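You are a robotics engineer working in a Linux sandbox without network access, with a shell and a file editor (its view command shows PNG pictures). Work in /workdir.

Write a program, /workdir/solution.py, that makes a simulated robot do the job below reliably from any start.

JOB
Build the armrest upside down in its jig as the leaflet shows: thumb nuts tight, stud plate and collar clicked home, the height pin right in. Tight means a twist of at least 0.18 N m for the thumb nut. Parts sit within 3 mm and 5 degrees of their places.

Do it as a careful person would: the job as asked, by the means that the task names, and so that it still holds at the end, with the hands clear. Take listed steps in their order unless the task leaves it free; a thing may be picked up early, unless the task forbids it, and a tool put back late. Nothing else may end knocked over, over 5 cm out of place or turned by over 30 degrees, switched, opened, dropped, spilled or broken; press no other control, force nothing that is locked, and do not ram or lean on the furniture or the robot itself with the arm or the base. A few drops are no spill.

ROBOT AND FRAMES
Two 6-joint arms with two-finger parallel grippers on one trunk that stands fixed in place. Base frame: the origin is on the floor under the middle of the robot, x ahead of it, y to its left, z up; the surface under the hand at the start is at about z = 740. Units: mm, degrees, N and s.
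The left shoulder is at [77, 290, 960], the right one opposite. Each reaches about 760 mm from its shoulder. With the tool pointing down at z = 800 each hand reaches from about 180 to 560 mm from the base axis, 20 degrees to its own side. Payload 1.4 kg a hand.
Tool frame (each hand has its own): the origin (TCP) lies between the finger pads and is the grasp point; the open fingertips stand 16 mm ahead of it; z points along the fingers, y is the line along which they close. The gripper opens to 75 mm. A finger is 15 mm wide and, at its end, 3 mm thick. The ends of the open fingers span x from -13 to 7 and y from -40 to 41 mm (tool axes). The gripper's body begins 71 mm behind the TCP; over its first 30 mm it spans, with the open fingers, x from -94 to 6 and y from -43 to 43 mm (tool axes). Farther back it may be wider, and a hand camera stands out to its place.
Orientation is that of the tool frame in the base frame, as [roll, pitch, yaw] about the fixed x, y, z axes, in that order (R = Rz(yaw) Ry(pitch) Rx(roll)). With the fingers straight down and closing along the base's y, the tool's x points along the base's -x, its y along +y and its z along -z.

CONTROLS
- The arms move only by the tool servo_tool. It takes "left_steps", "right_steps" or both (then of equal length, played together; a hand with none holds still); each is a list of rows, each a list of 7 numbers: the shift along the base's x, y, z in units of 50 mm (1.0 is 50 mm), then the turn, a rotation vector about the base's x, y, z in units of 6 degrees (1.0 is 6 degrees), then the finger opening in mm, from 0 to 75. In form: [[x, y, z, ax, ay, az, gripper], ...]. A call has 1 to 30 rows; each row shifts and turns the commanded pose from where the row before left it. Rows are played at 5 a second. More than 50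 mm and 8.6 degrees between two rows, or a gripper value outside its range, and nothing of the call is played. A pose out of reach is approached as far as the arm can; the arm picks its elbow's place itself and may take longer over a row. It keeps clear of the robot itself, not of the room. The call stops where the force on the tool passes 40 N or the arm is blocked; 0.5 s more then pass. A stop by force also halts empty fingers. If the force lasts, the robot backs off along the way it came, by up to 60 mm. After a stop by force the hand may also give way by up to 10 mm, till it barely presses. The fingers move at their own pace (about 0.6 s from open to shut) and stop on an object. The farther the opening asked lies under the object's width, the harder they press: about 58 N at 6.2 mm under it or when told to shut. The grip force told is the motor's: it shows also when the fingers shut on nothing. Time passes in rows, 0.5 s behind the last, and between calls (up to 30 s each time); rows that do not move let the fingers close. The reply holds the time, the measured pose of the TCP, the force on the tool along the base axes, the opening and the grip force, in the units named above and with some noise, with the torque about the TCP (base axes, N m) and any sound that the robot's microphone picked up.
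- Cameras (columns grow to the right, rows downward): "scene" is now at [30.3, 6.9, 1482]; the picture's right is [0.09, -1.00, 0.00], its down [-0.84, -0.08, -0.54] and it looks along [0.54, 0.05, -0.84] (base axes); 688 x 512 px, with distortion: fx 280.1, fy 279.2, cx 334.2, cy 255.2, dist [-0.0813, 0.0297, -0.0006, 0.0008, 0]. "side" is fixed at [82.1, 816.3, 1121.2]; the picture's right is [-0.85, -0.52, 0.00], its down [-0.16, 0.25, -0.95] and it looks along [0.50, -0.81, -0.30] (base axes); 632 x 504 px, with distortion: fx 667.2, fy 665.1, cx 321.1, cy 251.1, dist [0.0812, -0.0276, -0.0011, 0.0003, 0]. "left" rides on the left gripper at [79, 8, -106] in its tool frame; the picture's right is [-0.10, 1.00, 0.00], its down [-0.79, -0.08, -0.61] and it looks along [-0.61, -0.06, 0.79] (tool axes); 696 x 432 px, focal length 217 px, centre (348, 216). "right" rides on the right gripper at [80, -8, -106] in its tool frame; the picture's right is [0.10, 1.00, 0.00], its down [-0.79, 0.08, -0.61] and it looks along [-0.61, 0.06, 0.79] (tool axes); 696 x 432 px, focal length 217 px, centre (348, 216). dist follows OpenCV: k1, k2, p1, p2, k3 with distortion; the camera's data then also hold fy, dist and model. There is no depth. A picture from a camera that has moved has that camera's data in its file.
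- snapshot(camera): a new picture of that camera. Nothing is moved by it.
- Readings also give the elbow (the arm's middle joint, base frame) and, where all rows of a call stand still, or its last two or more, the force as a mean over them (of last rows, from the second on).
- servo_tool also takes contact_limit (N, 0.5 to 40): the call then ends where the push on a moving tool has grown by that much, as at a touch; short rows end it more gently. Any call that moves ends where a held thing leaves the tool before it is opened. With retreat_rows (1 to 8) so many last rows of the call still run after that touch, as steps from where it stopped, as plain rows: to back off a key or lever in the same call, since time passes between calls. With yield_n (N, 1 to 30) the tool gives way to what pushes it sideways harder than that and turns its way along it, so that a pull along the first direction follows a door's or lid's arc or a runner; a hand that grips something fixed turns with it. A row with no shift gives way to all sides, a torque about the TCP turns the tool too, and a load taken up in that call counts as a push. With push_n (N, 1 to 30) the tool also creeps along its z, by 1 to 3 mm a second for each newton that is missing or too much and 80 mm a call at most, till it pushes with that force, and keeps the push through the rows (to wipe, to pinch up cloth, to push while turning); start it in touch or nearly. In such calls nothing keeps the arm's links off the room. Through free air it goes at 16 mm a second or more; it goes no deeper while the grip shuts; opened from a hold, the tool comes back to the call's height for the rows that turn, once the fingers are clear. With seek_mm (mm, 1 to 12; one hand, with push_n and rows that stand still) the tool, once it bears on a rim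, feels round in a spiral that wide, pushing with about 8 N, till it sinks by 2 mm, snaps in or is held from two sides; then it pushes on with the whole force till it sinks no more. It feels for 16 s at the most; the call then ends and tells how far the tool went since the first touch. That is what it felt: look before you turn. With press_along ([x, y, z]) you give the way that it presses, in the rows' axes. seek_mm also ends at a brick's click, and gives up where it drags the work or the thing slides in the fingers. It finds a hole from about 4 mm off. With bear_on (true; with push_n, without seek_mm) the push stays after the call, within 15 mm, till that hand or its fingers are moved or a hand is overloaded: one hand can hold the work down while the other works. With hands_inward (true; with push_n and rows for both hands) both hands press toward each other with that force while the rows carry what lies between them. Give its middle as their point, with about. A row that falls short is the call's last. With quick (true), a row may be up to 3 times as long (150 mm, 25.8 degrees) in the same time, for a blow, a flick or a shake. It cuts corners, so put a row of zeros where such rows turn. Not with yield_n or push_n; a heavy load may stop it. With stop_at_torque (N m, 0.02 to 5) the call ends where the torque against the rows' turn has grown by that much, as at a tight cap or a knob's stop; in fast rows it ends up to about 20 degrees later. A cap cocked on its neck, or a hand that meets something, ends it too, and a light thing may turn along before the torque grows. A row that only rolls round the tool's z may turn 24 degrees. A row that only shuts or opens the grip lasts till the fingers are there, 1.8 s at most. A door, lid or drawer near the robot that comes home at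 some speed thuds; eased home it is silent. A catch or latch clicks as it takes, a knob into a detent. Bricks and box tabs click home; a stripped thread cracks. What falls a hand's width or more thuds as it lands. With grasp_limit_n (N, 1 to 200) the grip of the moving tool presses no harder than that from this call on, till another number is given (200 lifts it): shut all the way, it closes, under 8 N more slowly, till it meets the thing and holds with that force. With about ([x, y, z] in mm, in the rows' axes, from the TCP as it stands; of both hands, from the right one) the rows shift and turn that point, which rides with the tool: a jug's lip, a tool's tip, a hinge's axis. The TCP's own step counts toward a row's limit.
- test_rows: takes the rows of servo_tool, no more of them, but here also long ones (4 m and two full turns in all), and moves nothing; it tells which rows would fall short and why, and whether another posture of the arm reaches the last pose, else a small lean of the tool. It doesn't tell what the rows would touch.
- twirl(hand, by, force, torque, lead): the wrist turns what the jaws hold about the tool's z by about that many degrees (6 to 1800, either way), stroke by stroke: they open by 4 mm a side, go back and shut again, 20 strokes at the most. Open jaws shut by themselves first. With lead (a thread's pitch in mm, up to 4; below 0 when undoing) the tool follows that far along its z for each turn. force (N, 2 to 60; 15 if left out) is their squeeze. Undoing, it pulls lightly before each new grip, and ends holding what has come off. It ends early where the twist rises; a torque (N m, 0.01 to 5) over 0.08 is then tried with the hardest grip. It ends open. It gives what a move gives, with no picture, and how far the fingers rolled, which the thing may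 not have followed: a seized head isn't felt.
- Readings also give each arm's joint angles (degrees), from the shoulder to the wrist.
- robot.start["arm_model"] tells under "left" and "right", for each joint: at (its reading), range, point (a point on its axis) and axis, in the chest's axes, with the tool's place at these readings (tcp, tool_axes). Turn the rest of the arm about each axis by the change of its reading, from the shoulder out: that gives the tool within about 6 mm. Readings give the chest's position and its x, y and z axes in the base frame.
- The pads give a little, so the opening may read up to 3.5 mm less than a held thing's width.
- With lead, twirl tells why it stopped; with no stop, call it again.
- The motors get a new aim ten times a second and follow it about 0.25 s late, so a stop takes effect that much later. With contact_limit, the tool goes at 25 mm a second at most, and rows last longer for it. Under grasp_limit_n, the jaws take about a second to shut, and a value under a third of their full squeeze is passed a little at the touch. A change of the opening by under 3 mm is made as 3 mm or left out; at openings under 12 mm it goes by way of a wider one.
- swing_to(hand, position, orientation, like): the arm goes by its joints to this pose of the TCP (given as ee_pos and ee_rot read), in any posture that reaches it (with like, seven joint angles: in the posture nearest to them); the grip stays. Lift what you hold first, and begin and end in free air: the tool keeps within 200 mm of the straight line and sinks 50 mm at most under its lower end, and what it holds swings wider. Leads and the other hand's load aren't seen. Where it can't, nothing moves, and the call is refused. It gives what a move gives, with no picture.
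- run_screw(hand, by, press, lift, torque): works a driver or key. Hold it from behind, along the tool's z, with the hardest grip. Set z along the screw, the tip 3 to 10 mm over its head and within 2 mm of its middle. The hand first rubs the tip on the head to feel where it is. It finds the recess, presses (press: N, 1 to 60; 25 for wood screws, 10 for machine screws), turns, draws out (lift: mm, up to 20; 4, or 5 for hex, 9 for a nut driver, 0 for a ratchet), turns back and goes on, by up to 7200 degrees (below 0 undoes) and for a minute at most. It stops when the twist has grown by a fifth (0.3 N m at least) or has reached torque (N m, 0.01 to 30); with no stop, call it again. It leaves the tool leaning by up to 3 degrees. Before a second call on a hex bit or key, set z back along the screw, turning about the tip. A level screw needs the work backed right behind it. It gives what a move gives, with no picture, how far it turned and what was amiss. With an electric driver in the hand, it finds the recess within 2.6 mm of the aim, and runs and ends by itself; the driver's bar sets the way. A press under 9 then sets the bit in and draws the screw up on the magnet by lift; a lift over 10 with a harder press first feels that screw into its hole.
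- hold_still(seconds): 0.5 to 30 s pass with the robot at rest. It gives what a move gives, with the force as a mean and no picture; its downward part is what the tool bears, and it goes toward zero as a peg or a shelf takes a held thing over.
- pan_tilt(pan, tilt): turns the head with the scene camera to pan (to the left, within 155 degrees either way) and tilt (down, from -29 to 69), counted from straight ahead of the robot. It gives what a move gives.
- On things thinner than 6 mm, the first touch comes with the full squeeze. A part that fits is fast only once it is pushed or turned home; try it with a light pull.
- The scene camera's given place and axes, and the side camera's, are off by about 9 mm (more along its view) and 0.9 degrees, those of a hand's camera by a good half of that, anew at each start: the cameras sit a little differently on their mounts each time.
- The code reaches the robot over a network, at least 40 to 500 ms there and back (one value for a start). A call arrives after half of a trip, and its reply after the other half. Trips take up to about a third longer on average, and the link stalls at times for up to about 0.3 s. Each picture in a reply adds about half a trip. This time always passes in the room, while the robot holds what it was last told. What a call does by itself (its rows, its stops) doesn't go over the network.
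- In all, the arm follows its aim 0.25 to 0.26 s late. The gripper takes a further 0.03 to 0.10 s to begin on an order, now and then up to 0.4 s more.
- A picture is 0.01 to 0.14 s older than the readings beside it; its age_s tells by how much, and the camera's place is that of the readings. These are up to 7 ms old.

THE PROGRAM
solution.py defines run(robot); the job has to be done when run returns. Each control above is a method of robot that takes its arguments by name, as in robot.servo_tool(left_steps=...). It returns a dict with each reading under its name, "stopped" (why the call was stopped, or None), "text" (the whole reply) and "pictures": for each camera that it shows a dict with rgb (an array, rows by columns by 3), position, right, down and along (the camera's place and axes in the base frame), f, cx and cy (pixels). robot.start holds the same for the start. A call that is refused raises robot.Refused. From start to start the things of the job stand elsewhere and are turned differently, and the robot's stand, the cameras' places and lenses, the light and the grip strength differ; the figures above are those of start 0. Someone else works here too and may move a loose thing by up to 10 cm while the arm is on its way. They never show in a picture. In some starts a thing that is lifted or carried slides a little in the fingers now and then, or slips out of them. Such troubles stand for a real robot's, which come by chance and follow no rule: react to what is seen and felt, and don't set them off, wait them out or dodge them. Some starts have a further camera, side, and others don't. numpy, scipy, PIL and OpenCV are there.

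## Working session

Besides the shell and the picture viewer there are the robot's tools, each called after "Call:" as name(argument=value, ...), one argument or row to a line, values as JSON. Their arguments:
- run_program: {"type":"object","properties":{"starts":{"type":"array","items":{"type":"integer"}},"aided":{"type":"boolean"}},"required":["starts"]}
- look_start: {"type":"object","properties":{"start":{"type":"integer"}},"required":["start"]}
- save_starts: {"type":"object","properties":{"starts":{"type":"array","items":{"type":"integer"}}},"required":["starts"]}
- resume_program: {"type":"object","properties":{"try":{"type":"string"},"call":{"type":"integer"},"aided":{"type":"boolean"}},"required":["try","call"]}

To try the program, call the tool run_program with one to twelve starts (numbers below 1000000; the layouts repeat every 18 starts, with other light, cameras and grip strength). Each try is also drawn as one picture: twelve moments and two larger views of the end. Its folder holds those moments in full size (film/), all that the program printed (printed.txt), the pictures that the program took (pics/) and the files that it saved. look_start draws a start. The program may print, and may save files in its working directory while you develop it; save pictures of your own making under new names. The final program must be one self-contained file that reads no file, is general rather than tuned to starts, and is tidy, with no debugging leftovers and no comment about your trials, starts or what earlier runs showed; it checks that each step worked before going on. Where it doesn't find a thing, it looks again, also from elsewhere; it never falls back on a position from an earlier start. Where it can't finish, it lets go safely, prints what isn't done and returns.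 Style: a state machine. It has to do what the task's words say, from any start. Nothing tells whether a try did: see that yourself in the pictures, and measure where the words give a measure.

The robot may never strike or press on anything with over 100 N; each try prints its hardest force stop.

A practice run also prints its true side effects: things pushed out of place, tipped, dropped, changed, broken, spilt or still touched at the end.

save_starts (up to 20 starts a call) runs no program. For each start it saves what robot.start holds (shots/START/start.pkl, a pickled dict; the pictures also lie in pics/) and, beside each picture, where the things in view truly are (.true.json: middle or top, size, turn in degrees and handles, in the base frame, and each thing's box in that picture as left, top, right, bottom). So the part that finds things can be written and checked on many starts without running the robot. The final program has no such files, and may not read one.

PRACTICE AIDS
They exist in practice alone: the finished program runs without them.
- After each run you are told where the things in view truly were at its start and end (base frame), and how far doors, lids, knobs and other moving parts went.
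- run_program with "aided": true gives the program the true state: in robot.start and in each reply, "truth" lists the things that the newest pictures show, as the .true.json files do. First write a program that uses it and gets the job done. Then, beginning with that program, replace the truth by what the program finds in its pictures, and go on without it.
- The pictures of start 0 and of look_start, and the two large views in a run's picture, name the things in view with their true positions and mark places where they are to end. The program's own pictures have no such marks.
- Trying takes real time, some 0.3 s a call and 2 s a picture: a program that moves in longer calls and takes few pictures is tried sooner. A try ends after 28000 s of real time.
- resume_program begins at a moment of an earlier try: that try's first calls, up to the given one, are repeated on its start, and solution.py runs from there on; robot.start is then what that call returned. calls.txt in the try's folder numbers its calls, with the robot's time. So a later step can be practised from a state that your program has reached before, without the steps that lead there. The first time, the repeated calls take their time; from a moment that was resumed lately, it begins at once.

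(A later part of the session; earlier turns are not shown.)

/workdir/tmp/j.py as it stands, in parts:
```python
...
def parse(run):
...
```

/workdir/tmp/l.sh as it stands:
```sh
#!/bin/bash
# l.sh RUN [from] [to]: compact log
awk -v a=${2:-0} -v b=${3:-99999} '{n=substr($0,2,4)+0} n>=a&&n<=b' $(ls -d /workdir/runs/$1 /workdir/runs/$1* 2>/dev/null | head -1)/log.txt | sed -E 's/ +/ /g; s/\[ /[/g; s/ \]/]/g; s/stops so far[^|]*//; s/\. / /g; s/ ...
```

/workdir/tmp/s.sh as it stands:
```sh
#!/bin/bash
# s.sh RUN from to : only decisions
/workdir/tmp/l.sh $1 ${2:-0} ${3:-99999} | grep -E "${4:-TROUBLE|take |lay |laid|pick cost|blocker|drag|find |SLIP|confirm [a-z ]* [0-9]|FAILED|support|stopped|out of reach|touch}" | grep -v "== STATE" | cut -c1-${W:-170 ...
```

Call:
run_program(
  starts=[60,62,51,55,50,54],
  aided=true,
)

```text
start 60: the program ran to its end; ended at 2240 s after 1256 calls; force stops 0; side effects: none; picture: runs/040_start60/film.png
truly, at the start (base frame, mm): arm pad middle [364.0, -2.0, 753.0], turned -137.0 degrees; glide strip middle [658.0, 275.0, 760.0], turned -91.0 degrees; arm column middle [591.0, 303.0, 796.0], turned -84.0 degrees; spacer middle [483.0, -255.0, 752.0], turned 41.0 degrees; slide liner middle [559.0, -216.0, 768.0], turned 77.0 degrees; spacer middle [618.0, -220.0, 752.0], turned 93.0 degrees; slide liner middle [481.0, -189.0, 768.0], turned -141.0 degrees; seat bracket middle [666.0, -177.0, 764.0], turned -67.0 degrees; height pin middle [643.0, -275.0, 770.0], turned -90.0 degrees; stud plate middle [465.0, 229.0, 767.0], turned 81.0 degrees; thumb nut middle [463.0, -315.0, 760.0], turned -90.0 degrees; thumb nut middle [463.0, -375.0, 760.0], turned -90.0 degrees; column collar middle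 [551.0, -289.0, 759.0], turned -94.0 degrees
truly, at the end (base frame, mm): arm pad middle [559.0, -1.0, 765.0], turned 90.0 degrees; glide strip middle [560.0, -1.0, 792.0], turned -90.0 degrees; arm column middle [559.0, -2.0, 844.0], turned -90.0 degrees; spacer middle [559.0, 65.0, 806.0], turned 35.0 degrees; slide liner middle [559.0, -16.0, 882.0], turned -90.0 degrees; spacer middle [558.0, -67.0, 806.0], turned -141.0 degrees; slide liner middle [559.0, 12.0, 882.0], turned 90.0 degrees; seat bracket middle [599.0, -2.0, 869.0], turned -90.0 degrees; height pin middle [554.0, -2.0, 837.0], turned -90.0 degrees; stud plate middle [559.0, -1.0, 796.0], turned 90.0 degrees; thumb nut middle [559.0, -67.0, 822.0], turned 21.0 degrees; thumb nut middle [559.0, 65.0, 822.0], turned -139.0 degrees; column collar middle [559.0, -2.0, 895.0], turned -89.0 degrees; height lever middle [463.0, 595.0, 771.0], turned 180.0 degrees; lever paddle middle [523.0, 574.0, 768.0], turned 90.0 degrees; spring guide middle [593.0, 500.0, 756.0], turned -90.0 degrees
the arm pad is in its place
the stud plate is in its place
no way to take the glide strip
the glide strip is in its place
the arm column is in its place
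the spacer is in its place
the spacer is in its place
the thumb nut takes a twist of 0.56 N m
the thumb nut is in its place
the thumb nut takes a twist of 0.53 N m
the thumb nut is in its place
the slide liner is in its place
the slide liner is in its place
the column collar is in its place
the seat bracket is in its place
the height pin is in its place
the armrest is built

start 62: the program ran to its end; ended at 2261 s after 1300 calls; force stops 0; side effects: none; picture: runs/040_start62/film.png
truly, at the start (base frame, mm): arm pad middle [702.0, -22.0, 753.0], turned -105.0 degrees; glide strip middle [658.0, 275.0, 760.0], turned -91.0 degrees; arm column middle [573.0, 249.0, 796.0], turned -109.0 degrees; spacer middle [575.0, -271.0, 752.0], turned 132.0 degrees; slide liner middle [525.0, -219.0, 768.0], turned 81.0 degrees; spacer middle [475.0, -219.0, 752.0], turned -146.0 degrees; slide liner middle [521.0, -270.0, 768.0], turned 117.0 degrees; seat bracket middle [455.0, -103.0, 764.0], turned 127.0 degrees; height pin middle [643.0, -275.0, 770.0], turned -90.0 degrees; stud plate middle [485.0, 329.0, 767.0], turned 87.0 degrees; thumb nut middle [463.0, -315.0, 760.0], turned -90.0 degrees; thumb nut middle [463.0, -375.0, 760.0], turned -90.0 degrees; column collar middle [529.0, -353.0, 759.0], turned -97.0 degrees; height lever middle [463.0, 595.0, 771.0], turned 180.0 degrees; lever paddle middle [523.0, 574.0, 768.0], turned 90.0 degrees; spring guide middle [593.0, 500.0, 756.0], turned -90.0 degrees
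truly, at the end (base frame, mm): arm pad middle [558.0, 1.0, 765.0], turned -90.0 degrees; glide strip middle [559.0, 0.0, 792.0], turned -91.0 degrees; arm column middle [559.0, 0.0, 844.0], turned -90.0 degrees; spacer middle [558.0, -66.0, 806.0], turned 178.0 degrees; slide liner middle [559.0, 15.0, 882.0], turned 90.0 degrees; spacer middle [558.0, 66.0, 806.0], turned -160.0 degrees; slide liner middle [559.0, -14.0, 882.0], turned -90.0 degrees; seat bracket middle [599.0, 1.0, 869.0], turned -90.0 degrees; height pin middle [554.0, 1.0, 837.0], turned -90.0 degrees; stud plate middle [558.0, 1.0, 796.0], turned 90.0 degrees; thumb nut middle [558.0, -65.0, 822.0], turned -82.0 degrees; thumb nut middle [559.0, 67.0, 822.0], turned -134.0 degrees; column collar middle [559.0, 0.0, 895.0], turned -91.0 degrees; height lever middle [463.0, 595.0, 771.0], turned 180.0 degrees; lever paddle middle [523.0, 574.0, 768.0], turned 90.0 degrees; spring guide middle [593.0, 500.0, 756.0], turned -90.0 degrees
the arm pad is in its place
the stud plate has slipped out of the fingers
the stud plate is not where it was
the stud plate is in its place
the glide strip is in its place
the arm column is in its place
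the spacer is in its place
the spacer is in its place
the thumb nut takes a twist of 0.71 N m
the thumb nut is in its place
the column collar is not where it was
the thumb nut takes a twist of 0.47 N m
the thumb nut is in its place
the slide liner is in its place
the slide liner is in its place
the column collar is in its place
the seat bracket is in its place
the height pin is in its place
the armrest is built

start 51: the program ran to its end; ended at 2408 s after 1480 calls; force stops 1, the hardest at 40 N; side effects: none; picture: runs/040_start51/film.png
truly, at the start (base frame, mm): arm pad middle [373.0, 33.0, 753.0], turned -132.0 degrees; glide strip middle [658.0, 275.0, 760.0], turned -91.0 degrees; arm column middle [592.0, 276.0, 796.0], turned -92.0 degrees; spacer middle [629.0, -210.0, 752.0], turned 63.0 degrees; slide liner middle [542.0, -152.0, 760.0], turned -107.0 degrees; spacer middle [460.0, -271.0, 752.0], turned -80.0 degrees; slide liner middle [519.0, -229.0, 768.0], turned -47.0 degrees; seat bracket middle [453.0, -113.0, 751.0], turned 17.0 degrees; height pin middle [643.0, -275.0, 770.0], turned -90.0 degrees; stud plate middle [500.0, 275.0, 772.0], turned -82.0 degrees; thumb nut middle [415.0, -348.0, 752.0], turned -109.0 degrees; thumb nut middle [463.0, -375.0, 760.0], turned -90.0 degrees; column collar middle [545.0, -302.0, 759.0], turned -101.0 degrees
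truly, at the end (base frame, mm): arm pad middle [558.0, 0.0, 765.0], turned 90.0 degrees; glide strip middle [559.0, 0.0, 792.0], turned -90.0 degrees; arm column middle [559.0, 0.0, 844.0], turned -90.0 degrees; spacer middle [558.0, -66.0, 806.0], turned -156.0 degrees; slide liner middle [560.0, -15.0, 882.0], turned -90.0 degrees; spacer middle [559.0, 66.0, 806.0], turned -128.0 degrees; slide liner middle [560.0, 14.0, 882.0], turned 91.0 degrees; seat bracket middle [599.0, 1.0, 869.0], turned -90.0 degrees; height pin middle [554.0, 0.0, 837.0], turned -90.0 degrees; stud plate middle [558.0, 0.0, 796.0], turned -90.0 degrees; thumb nut middle [558.0, -66.0, 822.0], turned 45.0 degrees; thumb nut middle [559.0, 66.0, 822.0], turned -158.0 degrees; column collar middle [559.0, 0.0, 895.0], turned -89.0 degrees; height lever middle [463.0, 595.0, 771.0], turned 180.0 degrees; lever paddle middle [523.0, 574.0, 768.0], turned 90.0 degrees; spring guide middle [593.0, 500.0, 756.0], turned -90.0 degrees
the arm pad is in its place
the stud plate has slipped out of the fingers
the stud plate has slipped out of the fingers
the stud plate is in its place
the glide strip is in its place
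the arm column is in its place
the spacer is in its place
the spacer is in its place
the thumb nut takes a twist of 0.53 N m
the thumb nut is in its place
the thumb nut has slipped out of the fingers
the thumb nut is not where it was
the right hand was stopped: stopped in row 1 (right hand): the force on the tool passed its limit at 40 N (the readings are from after the stop); the commanded pose is now the measured one
the thumb nut takes a twist of 0.76 N m
the thumb nut is in its place
the slide liner is in its place
the slide liner is in its place
the column collar is in its place
the seat bracket is in its place
the height pin is in its place
the armrest is built

start 55: the program ran to its end; ended at 2021 s after 1186 calls; force stops 0; side effects: none; picture: runs/040_start55/film.png
truly, at the start (base frame, mm): arm pad middle [629.0, 59.0, 753.0], turned 93.0 degrees; glide strip middle [608.0, 325.0, 760.0], turned -91.0 degrees; arm column middle [533.0, 331.0, 796.0], turned -91.0 degrees; spacer middle [471.0, -146.0, 752.0], turned -44.0 degrees; slide liner middle [517.0, -199.0, 768.0], turned 23.0 degrees; spacer middle [518.0, -133.0, 752.0], turned -50.0 degrees; slide liner middle [616.0, -153.0, 768.0], turned -43.0 degrees; seat bracket middle [609.0, -336.0, 767.0], turned 115.0 degrees; height pin middle [593.0, -225.0, 770.0], turned -90.0 degrees; stud plate middle [417.0, 316.0, 767.0], turned -76.0 degrees; thumb nut middle [413.0, -265.0, 760.0], turned -90.0 degrees; thumb nut middle [413.0, -325.0, 760.0], turned -90.0 degrees; column collar middle [491.0, -288.0, 759.0], turned 70.0 degrees
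truly, at the end (base frame, mm): arm pad middle [508.0, 49.0, 765.0], turned 90.0 degrees; glide strip middle [509.0, 49.0, 792.0], turned 90.0 degrees; arm column middle [509.0, 49.0, 844.0], turned -90.0 degrees; spacer middle [510.0, 115.0, 806.0], turned -76.0 degrees; slide liner middle [510.0, 63.0, 882.0], turned 90.0 degrees; spacer middle [508.0, -17.0, 806.0], turned 111.0 degrees; slide liner middle [510.0, 34.0, 882.0], turned -91.0 degrees; seat bracket middle [549.0, 48.0, 869.0], turned -91.0 degrees; height pin middle [504.0, 48.0, 838.0], turned -90.0 degrees; stud plate middle [508.0, 49.0, 796.0], turned 90.0 degrees; thumb nut middle [509.0, 115.0, 822.0], turned -99.0 degrees; thumb nut middle [508.0, -17.0, 822.0], turned -144.0 degrees; column collar middle [509.0, 49.0, 895.0], turned 90.0 degrees; lever paddle middle [473.0, 624.0, 768.0], turned 90.0 degrees; height lever middle [413.0, 645.0, 771.0], turned 180.0 degrees; spring guide middle [543.0, 550.0, 756.0], turned -90.0 degrees
the arm pad is not where it was
the arm pad is in its place
the stud plate is not where it was
the stud plate has slipped out of the fingers
the stud plate is in its place
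the glide strip is in its place
the arm column is in its place
the spacer is in its place
the spacer is in its place
the thumb nut takes a twist of 0.42 N m
the thumb nut is in its place
the thumb nut takes a twist of 0.39 N m
the thumb nut is in its place
the slide liner is in its place
the slide liner is in its place
the column collar is in its place
the seat bracket is in its place
the height pin is in its place
the armrest is built

start 50: the program ran to its end; ended at 2208 s after 1234 calls; force stops 2, the hardest at 40 N; side effects: none; picture: runs/040_start50/film.png
truly, at the start (base frame, mm): arm pad middle [349.0, -16.0, 753.0], turned -88.0 degrees; glide strip middle [608.0, 275.0, 760.0], turned -91.0 degrees; arm column middle [511.0, 267.0, 796.0], turned 98.0 degrees; spacer middle [627.0, -344.0, 752.0], turned -172.0 degrees; slide liner middle [523.0, -201.0, 768.0], turned -41.0 degrees; spacer middle [474.0, -228.0, 752.0], turned 82.0 degrees; slide liner middle [595.0, -216.0, 768.0], turned -91.0 degrees; seat bracket middle [561.0, -368.0, 753.0], turned -1.0 degrees; height pin middle [593.0, -275.0, 770.0], turned -90.0 degrees; stud plate middle [429.0, 279.0, 772.0], turned -89.0 degrees; thumb nut middle [425.0, -241.0, 760.0], turned -142.0 degrees; thumb nut middle [413.0, -375.0, 760.0], turned -90.0 degrees; column collar middle [471.0, -309.0, 759.0], turned -93.0 degrees
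truly, at the end (base frame, mm): arm pad middle [508.0, 1.0, 765.0], turned -90.0 degrees; glide strip middle [509.0, 1.0, 792.0], turned -90.0 degrees; arm column middle [508.0, 1.0, 844.0], turned 89.0 degrees; spacer middle [508.0, -66.0, 806.0], turned -85.0 degrees; slide liner middle [508.0, 15.0, 882.0], turned 89.0 degrees; spacer middle [508.0, 67.0, 806.0], turned -84.0 degrees; slide liner middle [508.0, -13.0, 882.0], turned -91.0 degrees; seat bracket middle [548.0, 1.0, 869.0], turned -91.0 degrees; height pin middle [503.0, 1.0, 837.0], turned -91.0 degrees; stud plate middle [508.0, 1.0, 796.0], turned -90.0 degrees; thumb nut middle [508.0, 67.0, 822.0], turned 103.0 degrees; thumb nut middle [508.0, -65.0, 822.0], turned 84.0 degrees; column collar middle [508.0, 1.0, 895.0], turned -90.0 degrees; lever paddle middle [473.0, 574.0, 768.0], turned 90.0 degrees; height lever middle [413.0, 595.0, 771.0], turned 180.0 degrees; spring guide middle [543.0, 500.0, 756.0], turned -90.0 degrees
the arm pad is in its place
the stud plate is in its place
the glide strip is in its place
the arm column is in its place
the spacer has shifted in the fingers
the spacer does not find its seat
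the spacer is in its place
the spacer is in its place
the thumb nut takes a twist of 0.62 N m
the thumb nut is in its place
the thumb nut takes a twist of 0.42 N m
the thumb nut is in its place
the slide liner is in its place
the right hand was stopped: stopped in row 1 (right hand): the force on the tool passed its limit at 40 N (the readings are from after the stop); the commanded pose is now the measured one
the right hand was stopped: stopped in row 1 (right hand): the force on the tool passed its limit at 40 N (the readings are from after the stop); the commanded pose is now the measured one
the column collar is not where it was
the slide liner is in its place
the column collar is in its place
the seat bracket is in its place
the height pin is in its place
the armrest is built

start 54: the program ran to its end; ended at 2613 s after 1208 calls; force stops 0; side effects: none; picture: runs/040_start54/film.png
truly, at the start (base frame, mm): arm pad middle [615.0, 75.0, 753.0], turned 73.0 degrees; glide strip middle [608.0, 325.0, 760.0], turned -91.0 degrees; arm column middle [517.0, 351.0, 796.0], turned -119.0 degrees; spacer middle [582.0, -268.0, 752.0], turned -125.0 degrees; slide liner middle [396.0, -79.0, 760.0], turned -33.0 degrees; spacer middle [620.0, -169.0, 752.0], turned -123.0 degrees; slide liner middle [547.0, -176.0, 768.0], turned -26.0 degrees; seat bracket middle [551.0, -325.0, 767.0], turned -8.0 degrees; height pin middle [593.0, -225.0, 770.0], turned -90.0 degrees; stud plate middle [417.0, 357.0, 767.0], turned -94.0 degrees; thumb nut middle [453.0, -124.0, 761.0], turned -2.0 degrees; thumb nut middle [413.0, -325.0, 760.0], turned -90.0 degrees; column collar middle [465.0, -278.0, 759.0], turned -89.0 degrees; lever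 paddle middle [473.0, 624.0, 768.0], turned 90.0 degrees; height lever middle [413.0, 645.0, 771.0], turned 180.0 degrees; spring guide middle [543.0, 550.0, 756.0], turned -90.0 degrees
truly, at the end (base frame, mm): arm pad middle [509.0, 50.0, 765.0], turned 90.0 degrees; glide strip middle [509.0, 50.0, 792.0], turned 90.0 degrees; arm column middle [509.0, 50.0, 844.0], turned -90.0 degrees; spacer middle [508.0, -16.0, 806.0], turned -82.0 degrees; slide liner middle [510.0, 36.0, 882.0], turned -90.0 degrees; spacer middle [509.0, 117.0, 806.0], turned -163.0 degrees; slide liner middle [510.0, 65.0, 882.0], turned 90.0 degrees; seat bracket middle [550.0, 50.0, 869.0], turned -90.0 degrees; height pin middle [504.0, 50.0, 837.0], turned 90.0 degrees; stud plate middle [509.0, 50.0, 796.0], turned 90.0 degrees; thumb nut middle [509.0, -16.0, 822.0], turned -52.0 degrees; thumb nut middle [509.0, 116.0, 822.0], turned -129.0 degrees; column collar middle [509.0, 50.0, 895.0], turned -89.0 degrees; height lever middle [413.0, 645.0, 771.0], turned 180.0 degrees; spring guide middle [543.0, 550.0, 756.0], turned -90.0 degrees; tilt spring middle [543.0, 630.0, 768.0], turned -90.0 degrees
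the arm pad has shifted in the fingers
the arm pad is in its place
the stud plate is not where it was
the stud plate is in its place
the glide strip is in its place
the arm column is in its place
the height pin is not where it was
the spacer is in its place
the spacer is in its place
the thumb nut takes a twist of 0.49 N m
the thumb nut is in its place
the thumb nut takes a twist of 0.66 N m
the thumb nut is in its place
the slide liner is in its place
the slide liner is in its place
the column collar is in its place
the seat bracket is in its place
the height pin is in its place
the armrest is built
```

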